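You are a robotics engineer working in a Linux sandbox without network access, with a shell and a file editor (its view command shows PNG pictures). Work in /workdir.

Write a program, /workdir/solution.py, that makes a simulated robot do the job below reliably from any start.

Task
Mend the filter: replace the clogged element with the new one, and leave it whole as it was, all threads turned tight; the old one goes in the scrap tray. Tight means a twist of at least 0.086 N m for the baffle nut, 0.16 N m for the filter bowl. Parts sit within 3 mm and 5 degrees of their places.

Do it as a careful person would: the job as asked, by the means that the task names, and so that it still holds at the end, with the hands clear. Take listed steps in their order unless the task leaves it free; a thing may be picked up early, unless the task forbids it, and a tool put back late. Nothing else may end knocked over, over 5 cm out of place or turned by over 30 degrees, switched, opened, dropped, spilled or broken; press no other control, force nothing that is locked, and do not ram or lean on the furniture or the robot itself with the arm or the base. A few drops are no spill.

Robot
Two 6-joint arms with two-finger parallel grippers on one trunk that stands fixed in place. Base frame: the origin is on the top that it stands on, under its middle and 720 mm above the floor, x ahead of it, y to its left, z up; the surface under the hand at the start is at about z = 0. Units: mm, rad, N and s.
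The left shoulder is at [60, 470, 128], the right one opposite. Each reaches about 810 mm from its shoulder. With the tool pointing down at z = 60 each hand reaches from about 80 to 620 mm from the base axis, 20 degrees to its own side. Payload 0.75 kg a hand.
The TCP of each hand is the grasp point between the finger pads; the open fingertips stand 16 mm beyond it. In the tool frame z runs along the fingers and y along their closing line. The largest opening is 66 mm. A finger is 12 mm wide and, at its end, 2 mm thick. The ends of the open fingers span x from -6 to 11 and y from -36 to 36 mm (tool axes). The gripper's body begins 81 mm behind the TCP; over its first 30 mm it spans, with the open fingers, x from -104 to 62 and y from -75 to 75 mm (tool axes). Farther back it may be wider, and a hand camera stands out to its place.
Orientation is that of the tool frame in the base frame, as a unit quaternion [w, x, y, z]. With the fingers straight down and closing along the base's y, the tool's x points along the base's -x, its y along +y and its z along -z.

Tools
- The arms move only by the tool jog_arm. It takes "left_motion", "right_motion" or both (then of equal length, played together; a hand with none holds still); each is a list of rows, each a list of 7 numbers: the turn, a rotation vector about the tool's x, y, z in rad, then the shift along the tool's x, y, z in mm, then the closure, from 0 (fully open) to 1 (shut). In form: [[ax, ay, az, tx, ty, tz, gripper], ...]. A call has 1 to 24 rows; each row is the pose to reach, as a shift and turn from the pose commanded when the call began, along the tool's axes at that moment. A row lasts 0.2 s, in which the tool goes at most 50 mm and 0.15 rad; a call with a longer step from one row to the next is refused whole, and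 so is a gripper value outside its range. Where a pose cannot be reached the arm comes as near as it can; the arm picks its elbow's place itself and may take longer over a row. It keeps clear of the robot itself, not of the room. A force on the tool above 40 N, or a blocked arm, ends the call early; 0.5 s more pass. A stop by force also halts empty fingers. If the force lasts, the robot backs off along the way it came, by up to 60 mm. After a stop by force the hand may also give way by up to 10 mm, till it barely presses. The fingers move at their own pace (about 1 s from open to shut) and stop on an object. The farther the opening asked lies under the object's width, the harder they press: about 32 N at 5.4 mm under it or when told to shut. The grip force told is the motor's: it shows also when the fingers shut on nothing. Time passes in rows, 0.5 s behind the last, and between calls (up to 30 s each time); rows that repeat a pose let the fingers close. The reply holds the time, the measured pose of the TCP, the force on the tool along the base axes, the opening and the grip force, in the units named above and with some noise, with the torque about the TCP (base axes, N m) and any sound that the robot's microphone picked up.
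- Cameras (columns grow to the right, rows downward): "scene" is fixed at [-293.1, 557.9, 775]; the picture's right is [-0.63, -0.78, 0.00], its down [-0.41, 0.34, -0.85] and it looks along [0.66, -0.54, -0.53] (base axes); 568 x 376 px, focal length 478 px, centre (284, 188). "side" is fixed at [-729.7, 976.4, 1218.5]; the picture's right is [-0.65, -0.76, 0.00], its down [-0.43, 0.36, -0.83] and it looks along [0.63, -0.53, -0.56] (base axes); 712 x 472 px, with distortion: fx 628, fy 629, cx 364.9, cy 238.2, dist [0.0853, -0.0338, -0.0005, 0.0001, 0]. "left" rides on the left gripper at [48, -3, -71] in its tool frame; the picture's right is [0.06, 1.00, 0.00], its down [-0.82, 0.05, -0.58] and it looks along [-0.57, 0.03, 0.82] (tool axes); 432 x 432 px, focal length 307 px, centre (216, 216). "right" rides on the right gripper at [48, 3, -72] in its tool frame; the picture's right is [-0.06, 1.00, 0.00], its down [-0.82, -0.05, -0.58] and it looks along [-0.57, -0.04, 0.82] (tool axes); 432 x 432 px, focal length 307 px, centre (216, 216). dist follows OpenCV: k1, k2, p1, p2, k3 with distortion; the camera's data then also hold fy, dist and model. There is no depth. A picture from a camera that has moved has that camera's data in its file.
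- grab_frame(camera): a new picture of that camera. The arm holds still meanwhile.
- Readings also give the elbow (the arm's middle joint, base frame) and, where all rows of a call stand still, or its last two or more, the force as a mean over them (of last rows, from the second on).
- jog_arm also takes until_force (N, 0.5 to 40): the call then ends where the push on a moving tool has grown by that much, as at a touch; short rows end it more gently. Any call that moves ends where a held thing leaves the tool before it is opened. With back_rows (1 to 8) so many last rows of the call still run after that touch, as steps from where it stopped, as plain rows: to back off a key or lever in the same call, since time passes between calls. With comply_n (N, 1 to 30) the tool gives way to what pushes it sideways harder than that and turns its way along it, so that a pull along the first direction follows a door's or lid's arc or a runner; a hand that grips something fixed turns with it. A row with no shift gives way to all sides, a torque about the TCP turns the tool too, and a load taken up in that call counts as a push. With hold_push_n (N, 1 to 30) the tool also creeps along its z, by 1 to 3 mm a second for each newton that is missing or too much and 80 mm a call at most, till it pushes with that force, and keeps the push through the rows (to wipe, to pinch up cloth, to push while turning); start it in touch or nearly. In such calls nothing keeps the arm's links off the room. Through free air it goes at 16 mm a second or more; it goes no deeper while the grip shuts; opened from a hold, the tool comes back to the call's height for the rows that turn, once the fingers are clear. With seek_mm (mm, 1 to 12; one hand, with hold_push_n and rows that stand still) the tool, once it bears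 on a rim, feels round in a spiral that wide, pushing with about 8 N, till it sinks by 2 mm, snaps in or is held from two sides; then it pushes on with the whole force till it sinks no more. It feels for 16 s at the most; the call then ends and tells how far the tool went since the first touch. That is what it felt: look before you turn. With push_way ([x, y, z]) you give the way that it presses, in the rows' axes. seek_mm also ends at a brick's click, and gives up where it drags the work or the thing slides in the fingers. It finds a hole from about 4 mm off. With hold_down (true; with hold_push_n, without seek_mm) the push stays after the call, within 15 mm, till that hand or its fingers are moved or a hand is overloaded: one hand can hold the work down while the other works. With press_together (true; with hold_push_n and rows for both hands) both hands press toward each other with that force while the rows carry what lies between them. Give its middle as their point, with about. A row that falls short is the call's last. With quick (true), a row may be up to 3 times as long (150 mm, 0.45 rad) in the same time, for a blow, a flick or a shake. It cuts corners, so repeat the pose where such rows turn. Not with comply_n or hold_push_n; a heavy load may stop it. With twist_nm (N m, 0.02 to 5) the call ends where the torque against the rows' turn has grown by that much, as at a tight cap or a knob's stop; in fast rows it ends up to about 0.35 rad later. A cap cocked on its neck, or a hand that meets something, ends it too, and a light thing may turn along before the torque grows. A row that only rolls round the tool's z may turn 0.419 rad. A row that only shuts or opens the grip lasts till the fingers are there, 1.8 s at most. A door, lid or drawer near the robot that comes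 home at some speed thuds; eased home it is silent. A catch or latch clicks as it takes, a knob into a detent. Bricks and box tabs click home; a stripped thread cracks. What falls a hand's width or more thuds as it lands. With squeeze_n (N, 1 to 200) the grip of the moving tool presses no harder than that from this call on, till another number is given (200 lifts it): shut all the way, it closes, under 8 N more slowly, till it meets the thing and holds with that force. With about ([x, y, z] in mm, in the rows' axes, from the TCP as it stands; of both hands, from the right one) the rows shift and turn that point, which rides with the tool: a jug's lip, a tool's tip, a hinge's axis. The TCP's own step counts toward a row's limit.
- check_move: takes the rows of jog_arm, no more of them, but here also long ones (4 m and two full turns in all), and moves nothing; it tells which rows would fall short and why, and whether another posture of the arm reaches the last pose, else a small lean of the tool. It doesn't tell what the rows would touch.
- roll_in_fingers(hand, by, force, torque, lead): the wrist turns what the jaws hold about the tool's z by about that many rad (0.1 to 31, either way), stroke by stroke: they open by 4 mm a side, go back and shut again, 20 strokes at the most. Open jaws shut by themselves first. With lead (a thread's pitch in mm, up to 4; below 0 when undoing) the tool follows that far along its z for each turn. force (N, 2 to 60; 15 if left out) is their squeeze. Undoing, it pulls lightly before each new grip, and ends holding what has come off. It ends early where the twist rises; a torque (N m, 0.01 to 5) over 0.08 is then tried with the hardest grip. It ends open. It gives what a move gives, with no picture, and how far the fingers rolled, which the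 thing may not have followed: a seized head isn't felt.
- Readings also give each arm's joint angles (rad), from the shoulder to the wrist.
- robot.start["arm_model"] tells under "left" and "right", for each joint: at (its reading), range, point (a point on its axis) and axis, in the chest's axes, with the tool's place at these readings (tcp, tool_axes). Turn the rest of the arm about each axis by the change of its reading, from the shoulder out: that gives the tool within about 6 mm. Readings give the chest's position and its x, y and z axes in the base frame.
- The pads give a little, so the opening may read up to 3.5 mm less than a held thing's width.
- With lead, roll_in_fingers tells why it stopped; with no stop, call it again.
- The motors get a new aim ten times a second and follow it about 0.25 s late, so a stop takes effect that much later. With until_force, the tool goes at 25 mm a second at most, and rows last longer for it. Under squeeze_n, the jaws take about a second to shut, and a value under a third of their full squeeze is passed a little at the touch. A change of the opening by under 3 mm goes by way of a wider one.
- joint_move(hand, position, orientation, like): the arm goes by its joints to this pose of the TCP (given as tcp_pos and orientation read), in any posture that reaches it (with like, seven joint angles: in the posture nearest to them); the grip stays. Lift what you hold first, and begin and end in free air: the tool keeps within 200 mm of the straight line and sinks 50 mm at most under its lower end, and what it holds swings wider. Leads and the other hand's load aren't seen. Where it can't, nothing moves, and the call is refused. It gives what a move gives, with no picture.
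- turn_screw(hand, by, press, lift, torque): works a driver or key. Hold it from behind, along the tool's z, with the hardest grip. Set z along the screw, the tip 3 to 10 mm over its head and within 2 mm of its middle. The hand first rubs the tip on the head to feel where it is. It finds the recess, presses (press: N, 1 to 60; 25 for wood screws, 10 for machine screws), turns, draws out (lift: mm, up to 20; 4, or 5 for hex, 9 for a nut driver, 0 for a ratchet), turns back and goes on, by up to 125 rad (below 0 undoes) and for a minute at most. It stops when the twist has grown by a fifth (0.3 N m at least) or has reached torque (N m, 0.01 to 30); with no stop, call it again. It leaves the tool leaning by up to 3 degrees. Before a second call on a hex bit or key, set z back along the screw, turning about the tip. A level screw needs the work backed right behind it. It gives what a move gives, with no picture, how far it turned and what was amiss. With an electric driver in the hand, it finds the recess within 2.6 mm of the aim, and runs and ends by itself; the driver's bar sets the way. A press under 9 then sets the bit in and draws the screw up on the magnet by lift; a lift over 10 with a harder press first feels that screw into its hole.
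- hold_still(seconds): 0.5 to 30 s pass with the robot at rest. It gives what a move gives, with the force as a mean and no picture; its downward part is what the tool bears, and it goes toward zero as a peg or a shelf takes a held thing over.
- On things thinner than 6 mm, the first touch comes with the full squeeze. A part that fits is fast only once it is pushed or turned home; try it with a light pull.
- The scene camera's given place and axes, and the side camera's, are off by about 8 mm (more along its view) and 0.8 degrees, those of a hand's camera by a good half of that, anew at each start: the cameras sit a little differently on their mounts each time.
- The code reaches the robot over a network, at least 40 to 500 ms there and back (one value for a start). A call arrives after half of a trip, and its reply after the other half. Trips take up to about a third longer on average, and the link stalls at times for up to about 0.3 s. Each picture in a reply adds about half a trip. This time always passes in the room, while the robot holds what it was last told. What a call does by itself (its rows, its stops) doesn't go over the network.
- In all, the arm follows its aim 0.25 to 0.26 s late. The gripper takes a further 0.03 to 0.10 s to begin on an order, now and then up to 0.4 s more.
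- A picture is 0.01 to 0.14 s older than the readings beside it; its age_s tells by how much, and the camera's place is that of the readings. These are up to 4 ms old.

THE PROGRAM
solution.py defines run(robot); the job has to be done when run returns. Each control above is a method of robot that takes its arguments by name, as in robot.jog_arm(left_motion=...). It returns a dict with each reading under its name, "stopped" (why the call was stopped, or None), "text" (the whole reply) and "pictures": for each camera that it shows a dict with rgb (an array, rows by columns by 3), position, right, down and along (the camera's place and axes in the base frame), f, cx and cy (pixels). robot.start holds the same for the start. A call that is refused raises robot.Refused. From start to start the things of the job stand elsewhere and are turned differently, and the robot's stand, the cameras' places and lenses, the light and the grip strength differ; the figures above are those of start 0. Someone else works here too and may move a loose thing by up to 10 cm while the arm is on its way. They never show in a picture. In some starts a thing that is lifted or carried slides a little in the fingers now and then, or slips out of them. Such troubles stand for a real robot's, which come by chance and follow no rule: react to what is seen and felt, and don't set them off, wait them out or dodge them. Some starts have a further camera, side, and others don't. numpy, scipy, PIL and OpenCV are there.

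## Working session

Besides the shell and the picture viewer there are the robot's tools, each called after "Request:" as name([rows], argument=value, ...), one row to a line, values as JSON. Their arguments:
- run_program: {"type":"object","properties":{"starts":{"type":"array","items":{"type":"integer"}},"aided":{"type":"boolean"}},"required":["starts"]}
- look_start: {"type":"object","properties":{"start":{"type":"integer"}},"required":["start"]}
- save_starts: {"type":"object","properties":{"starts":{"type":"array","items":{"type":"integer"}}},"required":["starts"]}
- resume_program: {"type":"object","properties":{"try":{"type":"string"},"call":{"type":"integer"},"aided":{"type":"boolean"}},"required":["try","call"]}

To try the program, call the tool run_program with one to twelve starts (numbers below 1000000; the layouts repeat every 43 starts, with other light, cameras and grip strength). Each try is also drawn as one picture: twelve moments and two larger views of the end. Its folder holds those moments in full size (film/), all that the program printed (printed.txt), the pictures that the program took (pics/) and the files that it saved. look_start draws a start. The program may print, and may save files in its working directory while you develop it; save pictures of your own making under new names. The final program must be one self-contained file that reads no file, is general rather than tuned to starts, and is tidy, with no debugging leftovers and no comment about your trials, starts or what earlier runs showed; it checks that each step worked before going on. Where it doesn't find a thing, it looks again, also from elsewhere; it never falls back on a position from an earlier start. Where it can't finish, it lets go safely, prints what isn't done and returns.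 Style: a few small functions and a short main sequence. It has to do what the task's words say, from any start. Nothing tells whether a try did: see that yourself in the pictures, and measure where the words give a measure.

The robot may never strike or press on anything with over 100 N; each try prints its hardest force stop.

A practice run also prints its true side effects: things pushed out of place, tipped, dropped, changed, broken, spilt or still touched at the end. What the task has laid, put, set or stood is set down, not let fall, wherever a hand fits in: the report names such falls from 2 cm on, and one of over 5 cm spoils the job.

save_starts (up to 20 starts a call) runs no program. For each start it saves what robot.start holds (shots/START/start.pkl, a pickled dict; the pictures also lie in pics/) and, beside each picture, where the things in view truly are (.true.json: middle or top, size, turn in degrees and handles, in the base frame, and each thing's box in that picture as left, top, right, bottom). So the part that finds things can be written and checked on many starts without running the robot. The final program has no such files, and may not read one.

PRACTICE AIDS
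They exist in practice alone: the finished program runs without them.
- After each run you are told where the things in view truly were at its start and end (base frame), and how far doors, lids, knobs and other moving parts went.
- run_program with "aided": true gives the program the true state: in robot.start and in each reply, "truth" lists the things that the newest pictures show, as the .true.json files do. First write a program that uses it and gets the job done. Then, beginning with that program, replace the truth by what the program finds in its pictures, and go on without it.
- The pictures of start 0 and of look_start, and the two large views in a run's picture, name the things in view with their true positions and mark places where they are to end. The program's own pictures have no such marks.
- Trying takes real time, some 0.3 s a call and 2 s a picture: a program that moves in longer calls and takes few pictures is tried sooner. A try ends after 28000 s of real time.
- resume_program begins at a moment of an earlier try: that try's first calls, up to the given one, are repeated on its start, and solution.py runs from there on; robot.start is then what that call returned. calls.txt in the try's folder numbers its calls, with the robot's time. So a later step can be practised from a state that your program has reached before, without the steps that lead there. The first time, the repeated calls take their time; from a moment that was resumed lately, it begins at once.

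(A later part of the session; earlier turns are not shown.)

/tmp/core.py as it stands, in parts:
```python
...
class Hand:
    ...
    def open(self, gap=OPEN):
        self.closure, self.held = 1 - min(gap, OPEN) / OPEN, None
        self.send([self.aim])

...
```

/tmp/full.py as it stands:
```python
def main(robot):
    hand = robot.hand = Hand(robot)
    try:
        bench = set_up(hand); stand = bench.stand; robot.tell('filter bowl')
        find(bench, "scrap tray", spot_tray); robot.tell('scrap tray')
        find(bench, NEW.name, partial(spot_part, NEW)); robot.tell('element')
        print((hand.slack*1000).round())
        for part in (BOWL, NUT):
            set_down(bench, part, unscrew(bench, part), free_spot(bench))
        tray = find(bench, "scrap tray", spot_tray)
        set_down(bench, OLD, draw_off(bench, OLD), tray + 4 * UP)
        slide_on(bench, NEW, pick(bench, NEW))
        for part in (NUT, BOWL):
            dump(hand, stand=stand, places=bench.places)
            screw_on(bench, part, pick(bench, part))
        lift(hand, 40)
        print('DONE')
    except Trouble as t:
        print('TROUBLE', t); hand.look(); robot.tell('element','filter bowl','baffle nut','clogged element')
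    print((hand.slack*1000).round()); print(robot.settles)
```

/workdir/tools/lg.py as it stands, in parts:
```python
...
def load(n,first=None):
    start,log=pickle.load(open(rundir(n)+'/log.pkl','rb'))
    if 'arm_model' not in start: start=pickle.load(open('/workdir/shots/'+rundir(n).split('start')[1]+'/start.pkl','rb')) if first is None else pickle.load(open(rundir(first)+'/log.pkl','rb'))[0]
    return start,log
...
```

Request:
run_program(starts=[123,124,125,126,127,128,129,400013,800017,5150,73421,912345], aided=false)

```text
start 123: the program ran to its end; ended at 847 s after 493 calls; force stops 0; side effects: none; picture: runs/043_start123/film.png
truly, at the start (base frame, mm): element middle [262.0, 32.0, 20.0], turned -79.0 degrees; baffle nut middle [283.0, -70.0, 102.0], turned -90.0 degrees; filter bowl middle [283.0, -70.0, 89.0], turned -90.0 degrees; clogged element middle [283.0, -70.0, 74.0], turned -90.0 degrees; scrap tray top [328.0, -340.0, 4.0], turned -90.0 degrees; finished rotor middle [318.0, 490.0, 95.0], turned -90.0 degrees; aluminium sleeve middle [283.0, 320.0, 21.0], turned -90.0 degrees; scrap tray middle [328.0, -340.0, 10.0], turned -90.0 degrees; steel hub middle [458.0, 571.0, 28.0], turned -90.0 degrees; moulded carrier middle [428.0, 320.0, 24.0], turned -90.0 degrees; leaflet middle [533.0, -94.0, 133.0], turned -97.0 degrees; yellow tray middle [308.0, 680.0, 10.0], turned -90.0 degrees; leaflet middle [632.0, 530.0, 133.0], turned -90.0 degrees
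truly, at the end (base frame, mm): element middle [283.0, -69.0, 74.0], turned -86.0 degrees; baffle nut middle [283.0, -70.0, 102.0], turned 15.0 degrees; filter bowl middle [283.0, -70.0, 89.0], turned 154.0 degrees; clogged element middle [332.0, -337.0, 24.0], turned -172.0 degrees; scrap tray top [328.0, -340.0, 4.0], turned -90.0 degrees; finished rotor middle [318.0, 490.0, 95.0], turned -90.0 degrees; leaflet middle [533.0, -94.0, 133.0], turned -97.0 degrees; aluminium sleeve middle [283.0, 320.0, 21.0], turned -90.0 degrees; scrap tray middle [328.0, -340.0, 10.0], turned -90.0 degrees; steel hub middle [458.0, 571.0, 28.0], turned -90.0 degrees; moulded carrier middle [428.0, 320.0, 24.0], turned -90.0 degrees; yellow tray middle [308.0, 680.0, 10.0], turned -90.0 degrees; leaflet middle [632.0, 530.0, 133.0], turned -90.0 degrees
The filter is mended.

start 124: the program ran to its end; ended at 1035 s after 490 calls; force stops 0; side effects: none; picture: runs/043_start124/film.png
truly, at the start (base frame, mm): element middle [224.0, -197.0, 20.0], turned 23.0 degrees; baffle nut middle [283.0, -20.0, 102.0], turned -90.0 degrees; filter bowl middle [283.0, -20.0, 89.0], turned -90.0 degrees; clogged element middle [283.0, -20.0, 74.0], turned -90.0 degrees; scrap tray top [328.0, -290.0, 4.0], turned -90.0 degrees; finished rotor middle [318.0, 540.0, 95.0], turned -90.0 degrees; aluminium sleeve middle [283.0, 370.0, 21.0], turned -90.0 degrees; moulded carrier middle [428.0, 370.0, 24.0], turned -90.0 degrees; scrap tray middle [328.0, -290.0, 10.0], turned -90.0 degrees; steel hub middle [458.0, 621.0, 28.0], turned -90.0 degrees; yellow tray middle [308.0, 730.0, 10.0], turned -90.0 degrees; leaflet middle [631.0, 580.0, 133.0], turned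 -90.0 degrees
truly, at the end (base frame, mm): element middle [283.0, -19.0, 74.0], turned 28.0 degrees; baffle nut middle [283.0, -20.0, 102.0], turned -1.0 degrees; filter bowl middle [283.0, -20.0, 89.0], turned 154.0 degrees; clogged element middle [332.0, -288.0, 24.0], turned -120.0 degrees; scrap tray top [329.0, -290.0, 4.0], turned -90.0 degrees; finished rotor middle [318.0, 540.0, 95.0], turned -90.0 degrees; aluminium sleeve middle [283.0, 370.0, 21.0], turned -90.0 degrees; scrap tray middle [329.0, -290.0, 10.0], turned -90.0 degrees; moulded carrier middle [428.0, 370.0, 24.0], turned -90.0 degrees; leaflet middle [620.0, -5.0, 133.0], turned -96.0 degrees; steel hub middle [458.0, 621.0, 28.0], turned -90.0 degrees; yellow tray middle [308.0, 730.0, 10.0], turned -90.0 degrees; leaflet middle [631.0, 580.0, 133.0], turned -90.0 degrees
The filter is mended.

start 125: the program ran to its end; ended at 823 s after 462 calls; force stops 0; side effects: none; picture: runs/043_start125/film.png
truly, at the start (base frame, mm): element middle [173.0, -175.0, 20.0], turned -173.0 degrees; baffle nut middle [283.0, -70.0, 102.0], turned -90.0 degrees; filter bowl middle [283.0, -70.0, 89.0], turned -90.0 degrees; clogged element middle [283.0, -70.0, 74.0], turned -90.0 degrees; scrap tray top [328.0, -340.0, 4.0], turned -90.0 degrees; finished rotor middle [318.0, 490.0, 95.0], turned -90.0 degrees; aluminium sleeve middle [283.0, 320.0, 21.0], turned -90.0 degrees; steel hub middle [458.0, 571.0, 28.0], turned -90.0 degrees; moulded carrier middle [428.0, 320.0, 24.0], turned -90.0 degrees; scrap tray middle [328.0, -340.0, 10.0], turned -90.0 degrees; yellow tray middle [308.0, 680.0, 10.0], turned -90.0 degrees; leaflet middle [631.0, 530.0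, 133.0], turned -90.0 degrees
truly, at the end (base frame, mm): element middle [284.0, -70.0, 74.0], turned -167.0 degrees; baffle nut middle [283.0, -70.0, 102.0], turned 6.0 degrees; filter bowl middle [283.0, -70.0, 89.0], turned 174.0 degrees; clogged element middle [331.0, -340.0, 24.0], turned -99.0 degrees; scrap tray top [328.0, -340.0, 4.0], turned -90.0 degrees; finished rotor middle [318.0, 490.0, 95.0], turned -90.0 degrees; leaflet middle [571.0, -123.0, 133.0], turned -104.0 degrees; scrap tray middle [328.0, -340.0, 10.0], turned -90.0 degrees; aluminium sleeve middle [283.0, 320.0, 21.0], turned -90.0 degrees; steel hub middle [458.0, 571.0, 28.0], turned -90.0 degrees; moulded carrier middle [428.0, 320.0, 24.0], turned -90.0 degrees; yellow tray middle [308.0, 680.0, 10.0], turned -90.0 degrees; leaflet middle [631.0, 530.0, 133.0], turned -90.0 degrees
The filter is mended.

start 126: the program ran to its end; ended at 898 s after 510 calls; force stops 0; side effects: none; picture: runs/043_start126/film.png
truly, at the start (base frame, mm): element middle [446.0, -100.0, 20.0], turned 116.0 degrees; baffle nut middle [283.0, -70.0, 102.0], turned -90.0 degrees; filter bowl middle [283.0, -70.0, 89.0], turned -90.0 degrees; clogged element middle [283.0, -70.0, 74.0], turned -90.0 degrees; scrap tray top [190.0, -239.0, 4.0], turned 66.0 degrees; finished rotor middle [318.0, 490.0, 95.0], turned -90.0 degrees; steel hub middle [458.0, 571.0, 28.0], turned -90.0 degrees; moulded carrier middle [428.0, 320.0, 24.0], turned -90.0 degrees; scrap tray middle [190.0, -239.0, 10.0], turned 66.0 degrees; leaflet middle [632.0, 530.0, 133.0], turned -90.0 degrees; aluminium sleeve middle [283.0, 320.0, 21.0], turned -90.0 degrees; yellow tray middle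 [308.0, 680.0, 10.0], turned -90.0 degrees
truly, at the end (base frame, mm): element middle [284.0, -70.0, 74.0], turned -163.0 degrees; baffle nut middle [283.0, -70.0, 102.0], turned -7.0 degrees; filter bowl middle [283.0, -70.0, 89.0], turned 167.0 degrees; clogged element middle [194.0, -238.0, 24.0], turned -90.0 degrees; scrap tray top [190.0, -239.0, 4.0], turned 66.0 degrees; finished rotor middle [318.0, 490.0, 95.0], turned -90.0 degrees; scrap tray middle [190.0, -239.0, 10.0], turned 66.0 degrees; steel hub middle [458.0, 571.0, 28.0], turned -90.0 degrees; moulded carrier middle [428.0, 320.0, 24.0], turned -90.0 degrees; leaflet middle [632.0, 530.0, 133.0], turned -90.0 degrees; aluminium sleeve middle [283.0, 320.0, 21.0], turned -90.0 degrees; leaflet middle [600.0, 7.0, 133.0], turned -86.0 degrees; yellow tray middle [308.0, 680.0, 10.0], turned -90.0 degrees
Mishap with the new element: the new element hangs askew in the hand.
The filter is mended.

start 127: the program ran to its end; ended at 840 s after 475 calls; force stops 0; side effects: none; picture: runs/043_start127/film.png
truly, at the start (base frame, mm): element middle [232.0, -153.0, 20.0], turned -124.0 degrees; baffle nut middle [233.0, -20.0, 102.0], turned -90.0 degrees; filter bowl middle [233.0, -20.0, 89.0], turned -90.0 degrees; clogged element middle [233.0, -20.0, 74.0], turned -90.0 degrees; scrap tray top [278.0, -290.0, 4.0], turned -90.0 degrees; finished rotor middle [268.0, 540.0, 95.0], turned -90.0 degrees; aluminium sleeve middle [233.0, 370.0, 21.0], turned -90.0 degrees; moulded carrier middle [378.0, 370.0, 24.0], turned -90.0 degrees; steel hub middle [408.0, 621.0, 28.0], turned -90.0 degrees; scrap tray middle [278.0, -290.0, 10.0], turned -90.0 degrees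; leaflet middle [582.0, 580.0, 133.0], turned -90.0 degrees; yellow tray middle [258.0, 730.0, 10.0], turned -90.0 degrees
truly, at the end (base frame, mm): element middle [233.0, -20.0, 74.0], turned -106.0 degrees; baffle nut middle [233.0, -20.0, 102.0], turned 14.0 degrees; filter bowl middle [233.0, -20.0, 89.0], turned 177.0 degrees; clogged element middle [282.0, -286.0, 24.0], turned -123.0 degrees; scrap tray top [278.0, -290.0, 4.0], turned -90.0 degrees; finished rotor middle [268.0, 540.0, 95.0], turned -90.0 degrees; leaflet middle [526.0, -3.0, 133.0], turned -83.0 degrees; aluminium sleeve middle [233.0, 370.0, 21.0], turned -90.0 degrees; moulded carrier middle [378.0, 370.0, 24.0], turned -90.0 degrees; scrap tray middle [278.0, -290.0, 10.0], turned -90.0 degrees; steel hub middle [408.0, 621.0, 28.0], turned -90.0 degrees; leaflet middle [582.0, 580.0, 133.0], turned -90.0 degrees; yellow tray middle [258.0, 730.0, 10.0], turned -90.0 degrees
The filter is mended.

start 128: the program ran to its end; ended at 1024 s after 480 calls; force stops 0; side effects: none; picture: runs/043_start128/film.png
truly, at the start (base frame, mm): element middle [97.0, -177.0, 20.0], turned 127.0 degrees; baffle nut middle [283.0, -120.0, 102.0], turned -90.0 degrees; filter bowl middle [283.0, -120.0, 89.0], turned -90.0 degrees; clogged element middle [283.0, -120.0, 74.0], turned -90.0 degrees; scrap tray top [347.0, -311.0, 4.0], turned 36.0 degrees; finished rotor middle [318.0, 440.0, 95.0], turned -90.0 degrees; steel hub middle [458.0, 521.0, 28.0], turned -90.0 degrees; scrap tray middle [347.0, -311.0, 10.0], turned 36.0 degrees; yellow tray middle [308.0, 630.0, 10.0], turned -90.0 degrees; aluminium sleeve middle [283.0, 270.0, 21.0], turned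 -90.0 degrees; moulded carrier middle [428.0, 270.0, 24.0], turned -90.0 degrees; leaflet middle [632.0, 480.0, 133.0], turned -90.0 degrees
truly, at the end (base frame, mm): element middle [283.0, -119.0, 74.0], turned 84.0 degrees; baffle nut middle [283.0, -120.0, 102.0], turned 25.0 degrees; filter bowl middle [283.0, -120.0, 89.0], turned 174.0 degrees; clogged element middle [352.0, -310.0, 24.0], turned -119.0 degrees; scrap tray top [348.0, -311.0, 4.0], turned 36.0 degrees; finished rotor middle [318.0, 440.0, 95.0], turned -90.0 degrees; scrap tray middle [348.0, -311.0, 10.0], turned 36.0 degrees; leaflet middle [590.0, -173.0, 133.0], turned -85.0 degrees; steel hub middle [458.0, 521.0, 28.0], turned -90.0 degrees; yellow tray middle [308.0, 630.0, 10.0], turned -90.0 degrees; aluminium sleeve middle [283.0, 270.0, 21.0], turned -90.0 degrees; moulded carrier middle [428.0, 270.0, 24.0], turned -90.0 degrees; leaflet middle [632.0, 480.0, 133.0], turned -90.0 degrees
The filter is mended.

start 129: the program ran to its end; ended at 891 s after 446 calls; force stops 0; side effects: none; picture: runs/043_start129/film.png
truly, at the start (base frame, mm): element middle [348.0, -191.0, 20.0], turned 90.0 degrees; baffle nut middle [283.0, -70.0, 102.0], turned -90.0 degrees; filter bowl middle [283.0, -70.0, 89.0], turned -90.0 degrees; clogged element middle [283.0, -70.0, 74.0], turned -90.0 degrees; scrap tray top [328.0, -340.0, 4.0], turned -90.0 degrees; finished rotor middle [318.0, 490.0, 95.0], turned -90.0 degrees; steel hub middle [458.0, 571.0, 28.0], turned -90.0 degrees; scrap tray middle [328.0, -340.0, 10.0], turned -90.0 degrees; moulded carrier middle [428.0, 320.0, 24.0], turned -90.0 degrees; leaflet middle [631.0, 530.0, 133.0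], turned -90.0 degrees; leaflet middle [550.0, -224.0, 133.0], turned -81.0 degrees; aluminium sleeve middle [283.0, 320.0, 21.0], turned -90.0 degrees; yellow tray middle [308.0, 680.0, 10.0], turned -90.0 degrees
truly, at the end (base frame, mm): element middle [284.0, -70.0, 74.0], turned 71.0 degrees; baffle nut middle [283.0, -70.0, 102.0], turned 11.0 degrees; filter bowl middle [283.0, -70.0, 89.0], turned 170.0 degrees; clogged element middle [332.0, -339.0, 24.0], turned -125.0 degrees; scrap tray top [329.0, -340.0, 4.0], turned -90.0 degrees; finished rotor middle [318.0, 490.0, 95.0], turned -90.0 degrees; steel hub middle [458.0, 571.0, 28.0], turned -90.0 degrees; moulded carrier middle [428.0, 320.0, 24.0], turned -90.0 degrees; leaflet middle [631.0, 530.0, 133.0], turned -90.0 degrees; aluminium sleeve middle [283.0, 320.0, 21.0], turned -90.0 degrees; leaflet middle [550.0, -224.0, 133.0], turned -81.0 degrees; scrap tray middle [329.0, -340.0, 10.0], turned -90.0 degrees; yellow tray middle [308.0, 680.0, 10.0], turned -90.0 degrees
The filter is mended.

start 400013: the program ran to its end; ended at 955 s after 480 calls; force stops 0; side effects: none; picture: runs/043_start400013/film.png
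truly, at the start (base frame, mm): element middle [315.0, 17.0, 20.0], turned -81.0 degrees; baffle nut middle [233.0, -70.0, 102.0], turned -90.0 degrees; filter bowl middle [233.0, -70.0, 89.0], turned -90.0 degrees; clogged element middle [233.0, -70.0, 74.0], turned -90.0 degrees; scrap tray top [301.0, -252.0, 4.0], turned 81.0 degrees; scrap tray middle [301.0, -252.0, 10.0], turned 81.0 degrees; leaflet middle [577.0, -93.0, 133.0], turned -88.0 degrees; aluminium sleeve middle [233.0, 320.0, 21.0], turned -90.0 degrees; moulded carrier middle [378.0, 320.0, 24.0], turned -90.0 degrees
truly, at the end (base frame, mm): element middle [234.0, -70.0, 74.0], turned -102.0 degrees; baffle nut middle [233.0, -70.0, 102.0], turned 26.0 degrees; filter bowl middle [233.0, -70.0, 89.0], turned 174.0 degrees; clogged element middle [304.0, -249.0, 24.0], turned -115.0 degrees; scrap tray top [301.0, -252.0, 4.0], turned 81.0 degrees; finished rotor middle [268.0, 490.0, 95.0], turned -90.0 degrees; scrap tray middle [301.0, -252.0, 10.0], turned 81.0 degrees; steel hub middle [408.0, 571.0, 28.0], turned -90.0 degrees; leaflet middle [582.0, 530.0, 133.0], turned -90.0 degrees; moulded carrier middle [378.0, 320.0, 24.0], turned -90.0 degrees; aluminium sleeve middle [233.0, 320.0, 21.0], turned -90.0 degrees; leaflet middle [577.0, -93.0, 133.0], turned -88.0 degrees; yellow tray middle [258.0, 680.0, 10.0], turned -90.0 degrees
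The filter is mended.

start 800017: the program ran to its end; ended at 996 s after 502 calls; force stops 0; side effects: none; picture: runs/043_start800017/film.png
truly, at the start (base frame, mm): element middle [297.0, 61.0, 20.0], turned -74.0 degrees; baffle nut middle [283.0, -70.0, 102.0], turned -90.0 degrees; filter bowl middle [283.0, -70.0, 89.0], turned -90.0 degrees; clogged element middle [283.0, -70.0, 74.0], turned -90.0 degrees; scrap tray top [274.0, -204.0, 4.0], turned -2.0 degrees; scrap tray middle [274.0, -204.0, 10.0], turned -2.0 degrees; leaflet middle [532.0, 14.0, 133.0], turned -78.0 degrees; aluminium sleeve middle [283.0, 320.0, 21.0], turned -90.0 degrees; moulded carrier middle [428.0, 320.0, 24.0], turned -90.0 degrees
truly, at the end (base frame, mm): element middle [283.0, -69.0, 74.0], turned -52.0 degrees; baffle nut middle [283.0, -70.0, 102.0], turned -6.0 degrees; filter bowl middle [283.0, -70.0, 89.0], turned 167.0 degrees; clogged element middle [278.0, -201.0, 24.0], turned -100.0 degrees; scrap tray top [275.0, -204.0, 4.0], turned -2.0 degrees; finished rotor middle [318.0, 490.0, 95.0], turned -90.0 degrees; scrap tray middle [275.0, -204.0, 10.0], turned -2.0 degrees; leaflet middle [532.0, 14.0, 133.0], turned -78.0 degrees; steel hub middle [458.0, 571.0, 28.0], turned -90.0 degrees; aluminium sleeve middle [283.0, 320.0, 21.0], turned -90.0 degrees; moulded carrier middle [428.0, 320.0, 24.0], turned -90.0 degrees; leaflet middle [631.0, 530.0, 133.0], turned -90.0 degrees
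The filter is mended.

start 5150: the program ran to its end; ended at 834 s after 477 calls; force stops 0; side effects: none; picture: runs/043_start5150/film.png
truly, at the start (base frame, mm): element middle [139.0, -130.0, 20.0], turned 169.0 degrees; baffle nut middle [233.0, -70.0, 102.0], turned -90.0 degrees; filter bowl middle [233.0, -70.0, 89.0], turned -90.0 degrees; clogged element middle [233.0, -70.0, 74.0], turned -90.0 degrees; scrap tray top [278.0, -340.0, 4.0], turned -90.0 degrees; finished rotor middle [268.0, 490.0, 95.0], turned -90.0 degrees; steel hub middle [408.0, 571.0, 28.0], turned -90.0 degrees; aluminium sleeve middle [233.0, 320.0, 21.0], turned -90.0 degrees; scrap tray middle [278.0, -340.0, 10.0], turned -90.0 degrees; moulded carrier middle [378.0, 320.0, 24.0], turned -90.0 degrees; leaflet middle [582.0, 530.0, 133.0], turned -90.0 degrees; yellow tray middle [258.0, 680.0, 10.0], turned -90.0 degrees; leaflet middle [467.0, -159.0, 133.0], turned -92.0 degrees
truly, at the end (base frame, mm): element middle [234.0, -70.0, 74.0], turned 169.0 degrees; baffle nut middle [233.0, -70.0, 102.0], turned 20.0 degrees; filter bowl middle [233.0, -70.0, 89.0], turned 172.0 degrees; clogged element middle [280.0, -340.0, 24.0], turned -93.0 degrees; scrap tray top [278.0, -340.0, 4.0], turned -90.0 degrees; finished rotor middle [268.0, 490.0, 95.0], turned -90.0 degrees; leaflet middle [467.0, -159.0, 133.0], turned -92.0 degrees; steel hub middle [408.0, 571.0, 28.0], turned -90.0 degrees; scrap tray middle [278.0, -340.0, 10.0], turned -90.0 degrees; aluminium sleeve middle [233.0, 320.0, 21.0], turned -90.0 degrees; moulded carrier middle [378.0, 320.0, 24.0], turned -90.0 degrees; leaflet middle [582.0, 530.0, 133.0], turned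 -90.0 degrees; yellow tray middle [258.0, 680.0, 10.0], turned -90.0 degrees
The filter is mended.

start 73421: the program ran to its end; ended at 1015 s after 521 calls; force stops 0; side effects: none; picture: runs/043_start73421/film.png
truly, at the start (base frame, mm): element middle [393.0, -80.0, 20.0], turned -30.0 degrees; baffle nut middle [283.0, -70.0, 102.0], turned -90.0 degrees; filter bowl middle [283.0, -70.0, 89.0], turned -90.0 degrees; clogged element middle [283.0, -70.0, 74.0], turned -90.0 degrees; scrap tray top [328.0, -340.0, 4.0], turned -90.0 degrees; finished rotor middle [318.0, 490.0, 95.0], turned -90.0 degrees; steel hub middle [458.0, 571.0, 28.0], turned -90.0 degrees; scrap tray middle [328.0, -340.0, 10.0], turned -90.0 degrees; moulded carrier middle [428.0, 320.0, 24.0], turned -90.0 degrees; leaflet middle [631.0, 530.0, 133.0], turned -90.0 degrees; aluminium sleeve middle [283.0, 320.0, 21.0], turned -90.0 degrees; yellow tray middle [308.0, 680.0, 10.0], turned -90.0 degrees
truly, at the end (base frame, mm): element middle [284.0, -70.0, 74.0], turned 34.0 degrees; baffle nut middle [283.0, -70.0, 102.0], turned 82.0 degrees; filter bowl middle [283.0, -70.0, 89.0], turned 132.0 degrees; clogged element middle [332.0, -338.0, 24.0], turned -126.0 degrees; scrap tray top [328.0, -340.0, 4.0], turned -90.0 degrees; finished rotor middle [318.0, 490.0, 95.0], turned -90.0 degrees; steel hub middle [458.0, 571.0, 28.0], turned -90.0 degrees; moulded carrier middle [428.0, 320.0, 24.0], turned -90.0 degrees; leaflet middle [631.0, 530.0, 133.0], turned -90.0 degrees; aluminium sleeve middle [283.0, 320.0, 21.0], turned -90.0 degrees; scrap tray middle [328.0, -340.0, 10.0], turned -90.0 degrees; leaflet middle [629.0, -104.0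, 133.0], turned -87.0 degrees; yellow tray middle [308.0, 680.0, 10.0], turned -90.0 degrees
Mishap with the filter bowl: stopped in row 10 (right hand): the held thing left the tool; the commanded pose is now the measured one.
The filter is mended.

start 912345: the program ran to its end; ended at 836 s after 473 calls; force stops 0; side effects: none; picture: runs/043_start912345/film.png
truly, at the start (base frame, mm): element middle [163.0, -69.0, 20.0], turned 126.0 degrees; baffle nut middle [283.0, -70.0, 102.0], turned -90.0 degrees; filter bowl middle [283.0, -70.0, 89.0], turned -90.0 degrees; clogged element middle [283.0, -70.0, 74.0], turned -90.0 degrees; scrap tray top [377.0, -204.0, 4.0], turned 145.0 degrees; finished rotor middle [318.0, 490.0, 95.0], turned -90.0 degrees; steel hub middle [458.0, 571.0, 28.0], turned -90.0 degrees; scrap tray middle [377.0, -204.0, 10.0], turned 145.0 degrees; moulded carrier middle [428.0, 320.0, 24.0], turned -90.0 degrees; leaflet middle [631.0, 530.0, 133.0], turned -90.0 degrees; aluminium sleeve middle [283.0, 320.0, 21.0], turned -90.0 degrees; leaflet middle [597.0, -184.0, 133.0], turned -86.0 degrees; yellow tray middle [308.0, 680.0, 10.0], turned -90.0 degrees
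truly, at the end (base frame, mm): element middle [283.0, -69.0, 74.0], turned 137.0 degrees; baffle nut middle [283.0, -70.0, 102.0], turned 17.0 degrees; filter bowl middle [283.0, -70.0, 89.0], turned 168.0 degrees; clogged element middle [378.0, -201.0, 24.0], turned -111.0 degrees; scrap tray top [377.0, -204.0, 4.0], turned 145.0 degrees; finished rotor middle [318.0, 490.0, 95.0], turned -90.0 degrees; scrap tray middle [377.0, -204.0, 10.0], turned 145.0 degrees; steel hub middle [458.0, 571.0, 28.0], turned -90.0 degrees; moulded carrier middle [428.0, 320.0, 24.0], turned -90.0 degrees; leaflet middle [631.0, 530.0, 133.0], turned -90.0 degrees; aluminium sleeve middle [283.0, 320.0, 21.0], turned -90.0 degrees; leaflet middle [597.0, -184.0, 133.0], turned -86.0 degrees; yellow tray middle [308.0, 680.0, 10.0], turned -90.0 degrees
The filter is mended.
```

View /workdir/runs/043_start73421/film.png

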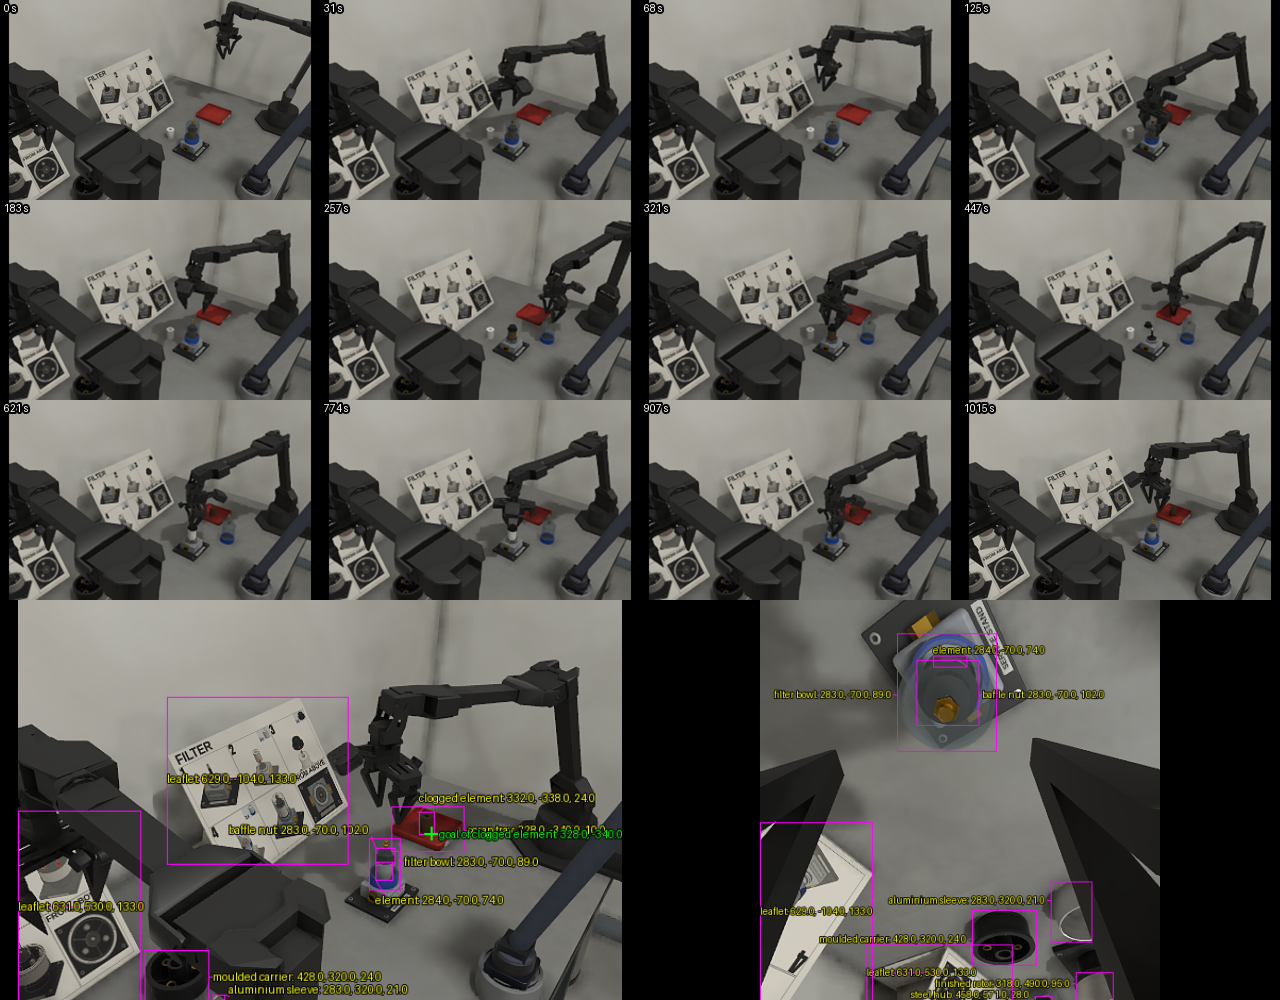

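```bash
cd /workdir && ls runs/043_start73421 runs/042_start70; wc runs/043_start73421/calls.txt; sed -n 300,521p runs/043_start73421/calls.txt | cut -c1-170
```

```text
runs/042_start70:
calls.txt
film
film.png
fits.pkl
log.pkl
pics
printed.txt
solution.py

runs/043_start73421:
calls.txt
film
film.png
pics
printed.txt
solution.py
  521  2084 10442 runs/043_start73421/calls.txt
300 545.4 s grab_frame
301 547.4 s jog_arm
302 549.8 s jog_arm
303 551.0 s jog_arm
304 551.3 s grab_frame
305 553.0 s jog_arm
306 558.7 s jog_arm
307 560.9 s jog_arm
308 562.9 s jog_arm
309 564.1 s jog_arm
310 564.4 s grab_frame
311 567.6 s jog_arm
312 573.4 s jog_arm
313 575.6 s jog_arm
314 576.8 s jog_arm
315 577.1 s grab_frame
316 579.3 s jog_arm
317 580.5 s jog_arm
318 580.8 s grab_frame
319 582.3 s jog_arm
320 586.9 s jog_arm
321 588.9 s jog_arm
322 590.1 s jog_arm
323 590.4 s grab_frame
324 592.8 s jog_arm
325 594.1 s jog_arm
326 595.3 s jog_arm
327 595.6 s grab_frame
328 597.9 s jog_arm
329 600.5 s jog_arm
330 604.8 s jog_arm
331 606.0 s jog_arm
332 606.2 s grab_frame
333 607.9 s jog_arm
334 609.6 s jog_arm
335 610.7 s jog_arm
336 611.0 s grab_frame
337 612.7 s jog_arm
338 614.1 s jog_arm
339 615.5 s jog_arm
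340 616.9 s jog_arm
341 618.4 s jog_arm
342 619.8 s jog_arm
343 621.1 s jog_arm
344 622.5 s jog_arm
345 623.9 s jog_arm
346 625.1 s jog_arm
347 625.4 s grab_frame
348 633.7 s jog_arm
349 639.4 s jog_arm
350 645.4 s jog_arm
351 646.9 s jog_arm
352 647.9 s jog_arm
353 649.1 s jog_arm
354 653.8 s jog_arm
355 655.2 s jog_arm
356 656.6 s jog_arm
357 658.5 s jog_arm
358 664.5 s jog_arm
359 670.1 s jog_arm
360 675.6 s jog_arm
361 676.7 s jog_arm
362 677.9 s jog_arm
363 682.5 s jog_arm
364 683.9 s jog_arm
365 685.2 s jog_arm
366 692.9 s jog_arm
367 698.5 s jog_arm
368 704.1 s jog_arm
369 705.1 s jog_arm
370 706.5 s jog_arm
371 711.2 s jog_arm
372 712.6 s jog_arm
373 714.0 s jog_arm
374 715.4 s jog_arm
375 721.4 s jog_arm
376 727.8 s jog_arm
377 733.6 s jog_arm
378 734.6 s jog_arm
379 736.0 s jog_arm
380 740.6 s jog_arm
381 742.0 s jog_arm
382 743.5 s jog_arm
383 749.0 s jog_arm
384 754.7 s jog_arm
385 760.4 s jog_arm
386 761.4 s jog_arm
387 762.6 s jog_arm
388 767.1 s jog_arm
389 768.6 s jog_arm
390 774.2 s jog_arm
391 779.8 s jog_arm
392 785.4 s jog_arm
393 786.3 s jog_arm
394 787.5 s jog_arm
395 792.1 s jog_arm
396 793.6 s jog_arm
397 795.0 s jog_arm
398 796.4 s jog_arm
399 802.0 s jog_arm
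400 808.0 s jog_arm
401 809.0 s jog_arm
402 810.0 s jog_arm
403 811.1 s jog_arm
404 812.1 s jog_arm
405 813.1 s jog_arm
406 814.1 s jog_arm
407 815.2 s jog_arm
408 816.2 s jog_arm
409 817.2 s jog_arm
410 818.2 s jog_arm
411 819.2 s jog_arm
412 820.2 s jog_arm
413 821.1 s jog_arm
414 822.2 s jog_arm
415 823.1 s jog_arm
416 824.1 s jog_arm
417 825.1 s jog_arm
418 826.1 s jog_arm
419 827.0 s jog_arm
420 828.2 s jog_arm
421 830.0 s jog_arm
422 831.4 s jog_arm
423 834.6 s jog_arm
424 836.0 s jog_arm
425 837.2 s jog_arm
426 837.5 s grab_frame
427 839.3 s jog_arm
428 840.5 s jog_arm
429 840.7 s grab_frame
430 844.8 s jog_arm
431 845.9 s jog_arm
432 846.2 s grab_frame
433 854.6 s jog_arm
434 860.4 s jog_arm
435 862.6 s jog_arm
436 864.2 s jog_arm
437 865.6 s jog_arm
438 867.0 s jog_arm
439 868.2 s jog_arm
440 868.5 s grab_frame
441 872.1 s jog_arm
442 874.0 s jog_arm
443 875.2 s jog_arm
444 875.5 s grab_frame
445 878.0 s jog_arm
446 880.8 s jog_arm
447 883.2 s jog_arm
448 884.4 s jog_arm
449 884.6 s grab_frame
450 886.5 s jog_arm
451 889.7 s jog_arm
452 891.1 s jog_arm
453 892.3 s jog_arm
454 892.5 s grab_frame
455 894.4 s jog_arm
456 895.8 s jog_arm
457 897.2 s jog_arm
458 898.6 s jog_arm
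459 900.0 s jog_arm
460 901.4 s jog_arm
461 902.8 s jog_arm
462 904.2 s jog_arm
463 905.6 s jog_arm
464 907.0 s jog_arm
465 908.5 s jog_arm
466 909.8 s jog_arm
467 911.0 s jog_arm
468 911.3 s grab_frame
469 917.3 s jog_arm
470 922.9 s jog_arm
471 928.5 s jog_arm
472 930.1 s jog_arm
473 931.9 s jog_arm
474 932.9 s jog_arm
475 934.1 s jog_arm
476 938.6 s jog_arm
477 940.5 s jog_arm
478 946.6 s jog_arm
479 952.2 s jog_arm
480 957.8 s jog_arm
481 958.8 s jog_arm
482 960.0 s jog_arm
483 964.5 s jog_arm
484 965.9 s jog_arm
485 967.3 s jog_arm
486 969.2 s jog_arm
487 973.8 s jog_arm
488 974.9 s jog_arm
489 975.9 s jog_arm
490 976.9 s jog_arm
491 977.8 s jog_arm
492 978.8 s jog_arm
493 979.8 s jog_arm
494 980.8 s jog_arm
495 981.8 s jog_arm
496 982.8 s jog_arm
497 983.8 s jog_arm
498 984.8 s jog_arm
499 985.8 s jog_arm
500 986.8 s jog_arm
501 987.8 s jog_arm
502 988.8 s jog_arm
503 989.8 s jog_arm
504 990.8 s jog_arm
505 991.8 s jog_arm
506 992.8 s jog_arm
507 993.8 s jog_arm
508 994.8 s jog_arm
509 995.8 s jog_arm
510 996.8 s jog_arm
511 997.8 s jog_arm
512 998.8 s jog_arm
513 999.8 s jog_arm
514 1001.0 s jog_arm
515 1003.8 s jog_arm
516 1004.8 s jog_arm
517 1009.3 s jog_arm
518 1010.5 s jog_arm
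519 1010.8 s grab_frame
520 1012.2 s jog_arm
521 1014.4 s jog_arm
```

```bash
cd /workdir && cat src/dev.py | head -70; cat tools/full.py; cat tools/mk.sh; python3 - <<'P'
import pickle
L=pickle.load(open('runs/042_start70/log.pkl','rb'))
print(type(L),len(L)); 
e=L[-3]
print(type(e)); print(str(e)[:2500])
P
```

```text
import pickle, time, base64
np.set_printoptions(suppress=True, linewidth=200, precision=2)
class Spy:
    def __init__(s, robot):
        s._r = robot; s.start = robot.start; s.Refused = robot.Refused; s.log = []; s.n = 0; s.truth = robot.start.get('truth'); s.hand = None; s.settles = []
    def __getattr__(s, name):
        f = getattr(s._r, name)
        def call(**k):
            s.n += 1
            h = s.hand
            st = None if h is None else pickle.loads(pickle.dumps({a: b for a, b in h.__dict__.items() if isinstance(b, (np.ndarray, float, int, bool))}))
            o = f(**k)
            if o.get('truth'): s.truth = o['truth']
            s.log.append((s.n, name, k, o, st))
            return o
        return call
    def tell(s, *names):
        for t in s.truth or []:
            if t['name'] in [n.replace('new ','') for n in names] and 'centre' in t: print('      TRUE', t['name'], t['centre'], 'yaw', t['yaw'], 'tilt', t['tilt'], t['foot_top_z'])
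def state(tag, hand, ref=None):
    p = hand.pose(); o = hand.robot.log[-1][3] if hand.robot.log else {}
    print(f'[{hand.robot.n}] {tag}', (p[:3, 3] - (0 if ref is None else ref)).round(1), 'tilt', np.degrees(p[:2, 2]).round(1), 'roll', round(hand.angles[5], 3), 'gap', hand.gap, 'F', hand.force, 'T', hand.torque, 'lead', ((hand.aim - hand.angles) * 1000).round(), (o.get('stopped') or '')[:130], o.get('t'))
def extra(o):
    L = [l for l in o['text'].split('\n') if l and not l.startswith(('left_', 'right_', 'chest', 't:', 'right joints allow')) and 'torque grew' not in l]
    if L: print('      EXTRA', o['t'], L)
def dump(hand, **k):
    d = {a: b for a, b in hand.__dict__.items() if a not in ('robot', 'chain')}
    pickle.dump((d, hand.chain.__dict__, k), open(f'state_{hand.robot.n}.pkl', 'wb')); print('STATE', hand.robot.n)
def restore(robot):
    d, c, k = pickle.loads(base64.b64decode(STATE))
    hand = Hand.__new__(Hand); hand.__dict__.update(d); hand.chain = Chain.__new__(Chain); hand.chain.__dict__.update(c); hand.robot = robot; robot.hand = hand
    return hand, k
main = run
def run(robot):
    spy = Spy(robot)
    try: main(spy)
    finally: print(spy.settles); print(' '*3000); pickle.dump((robot.start, spy.log), open('log.pkl', 'wb')); pickle.dump(FITS, open('fits.pkl', 'wb'))
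#!/bin/bash
# mk.sh experiment.py [state.pkl]
cd /workdir; cat src/[a-z]_*.py src/dev.py $1 > solution.py
[ -n "$2" ] && echo "STATE='$(base64 -w0 $2)'" >> solution.py
python3 -c "import solution"
<class 'tuple'> 2Traceback (most recent call last):
  File "<stdin>", line 4, in <module>
IndexError: tuple index out of range
```

```bash
cd /workdir && cat > /tmp/ang.py <<'P'
import pickle,glob,sys
from multiprocessing import Pool
def f(d):
    s,L=pickle.load(open(d+'/log.pkl','rb'))
    y={}
    for n,name,k,o,st in L:
        for t in o.get('truth') or []:
            if t['name'] in('baffle nut','filter bowl') and 'centre' in t: y[t['name']]=(t['yaw'],t['centre'][2])
    # tighten sequences
    seqs=[];cur=[]
    for n,name,k,o,st in L:
        if name=='jog_arm' and 'right_motion' in k and len(k['right_motion'])==1 and abs(k['right_motion'][0][2]-0.012)<1e-6:
            cur.append(o['right_torque'][2])
        elif cur: seqs.append(cur);cur=[]
    return d[-12:],y,[(len(q),q[0],q[-1]) for q in seqs]
with Pool(4) as p:
    for r in p.imap(f,sorted(glob.glob('runs/04[12]_*')+glob.glob('runs/038_*'))): print(r[0],*r[1].values(),r[2])
P
python3 /tmp/ang.py
```

```text
/038_start44 (-9.0, 102.0) (168.0, 89.0) [(5, -0.08, 0.43), (10, -0.09, 0.38)]
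/038_start45 (24.0, 102.0) (169.0, 89.0) [(4, 0.0, 0.23), (10, -0.22, 0.4)]
/038_start46 (24.0, 102.0) (174.0, 89.0) [(6, 0.03, 0.21), (8, -0.1, 0.37)]
/038_start47 (10.0, 102.0) (172.0, 89.0) [(5, -0.09, 0.3), (15, -0.12, 0.41)]
/038_start48 (20.0, 102.0) (168.0, 89.0) [(6, -0.12, 0.33), (24, -0.06, 0.56)]
/038_start49 (1.0, 102.0) (163.0, 89.0) [(4, -0.13, 0.25), (15, -0.17, 0.41)]
/038_start50 (22.0, 102.0) (170.0, 89.0) [(4, -0.02, 0.24), (16, -0.19, 0.41)]
/038_start51 (18.0, 102.0) (174.0, 89.0) [(3, 0.03, 0.22), (13, -0.06, 0.38)]
/038_start52 (18.0, 102.0) (167.0, 89.0) [(6, -0.05, 0.25), (21, -0.16, 0.58)]
/038_start53 (25.0, 102.0) (-176.0, 89.0) [(5, 0.0, 0.22), (23, -0.02, 0.42)]
/038_start54 (22.0, 102.0) (168.0, 89.0) [(8, 0.02, 0.22), (20, -0.19, 0.58)]
/038_start67 (9.0, 102.0) (169.0, 89.0) [(4, 0.01, 0.31), (21, -0.18, 0.61)]
/041_start55 (18.0, 102.0) (157.0, 89.0) [(4, 0.06, 0.26), (20, -0.11, 0.6)]
/041_start56 (47.0, 102.0) (166.0, 89.0) [(7, 0.02, 0.24), (21, -0.14, 0.38)]
/041_start57 (7.0, 102.0) (168.0, 89.0) [(6, 0.06, 0.29), (14, -0.1, 0.39)]
/041_start58 (26.0, 102.0) (171.0, 89.0) [(4, 0.02, 0.23), (12, -0.09, 0.38)]
/041_start59 (21.0, 102.0) (154.0, 89.0) [(5, 0.01, 0.24), (21, -0.15, 0.59)]
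/041_start60 (18.0, 102.0) (166.0, 89.0) [(12, 0.0, 0.22), (5, -0.04, 0.62)]
/041_start61 (22.0, 102.0) (169.0, 89.0) [(8, 0.0, 0.24), (19, -0.14, 0.39)]
/041_start62 (22.0, 102.0) (169.0, 89.0) [(5, 0.0, 0.26), (20, -0.15, 0.46)]
/041_start63 (15.0, 102.0) (168.0, 89.0) [(4, 0.03, 0.27), (17, -0.11, 0.72)]
/041_start64 (0.0, 102.0) (172.0, 89.0) [(5, -0.23, 0.41), (13, -0.14, 0.38)]
/041_start65 (20.0, 102.0) (159.0, 89.0) [(8, 0.02, 0.22), (12, -0.14, 0.39)]
/041_start66 (22.0, 102.0) (170.0, 89.0) [(4, -0.01, 0.23), (19, -0.16, 0.56)]
/042_start68 (19.0, 102.0) (160.0, 89.0) [(5, -0.12, 0.26), (17, -0.13, 0.64)]
/042_start69 (1.0, 102.0) (177.0, 89.0) [(5, -0.07, 0.37), (7, -0.11, 0.39)]
/042_start70 (25.0, 102.0) (173.0, 89.0) [(5, -0.08, 0.26), (9, -0.26, 0.39)]
/042_start71 (21.0, 102.0) (159.0, 89.0) [(4, 0.07, 0.25), (7, -0.08, 0.4)]
/042_start72 (19.0, 102.0) (155.0, 89.0) [(8, -0.03, 0.25), (17, -0.15, 0.47)]
/042_start73 (21.0, 102.0) (171.0, 89.0) [(4, -0.02, 0.23), (13, -0.13, 0.38)]
/042_start74 (16.0, 102.0) (175.0, 89.0) [(8, -0.01, 0.23), (21, -0.11, 0.51)]
/042_start75 (18.0, 102.0) (171.0, 89.0) [(5, -0.09, 0.24), (11, -0.19, 0.41)]
/042_start76 (26.0, 102.0) (160.0, 89.0) [(5, -0.01, 0.2), (22, -0.12, 0.53)]
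/042_start77 (4.0, 102.0) (164.0, 89.0) [(5, -0.1, 0.41), (15, -0.12, 0.39)]
/042_start78 (3.0, 102.0) (156.0, 89.0) [(4, 0.0, 0.27), (17, -0.14, 0.41)]
/042_start79 (8.0, 102.0) (168.0, 89.0) [(8, 0.01, 0.24), (21, -0.15, 0.5)]
```

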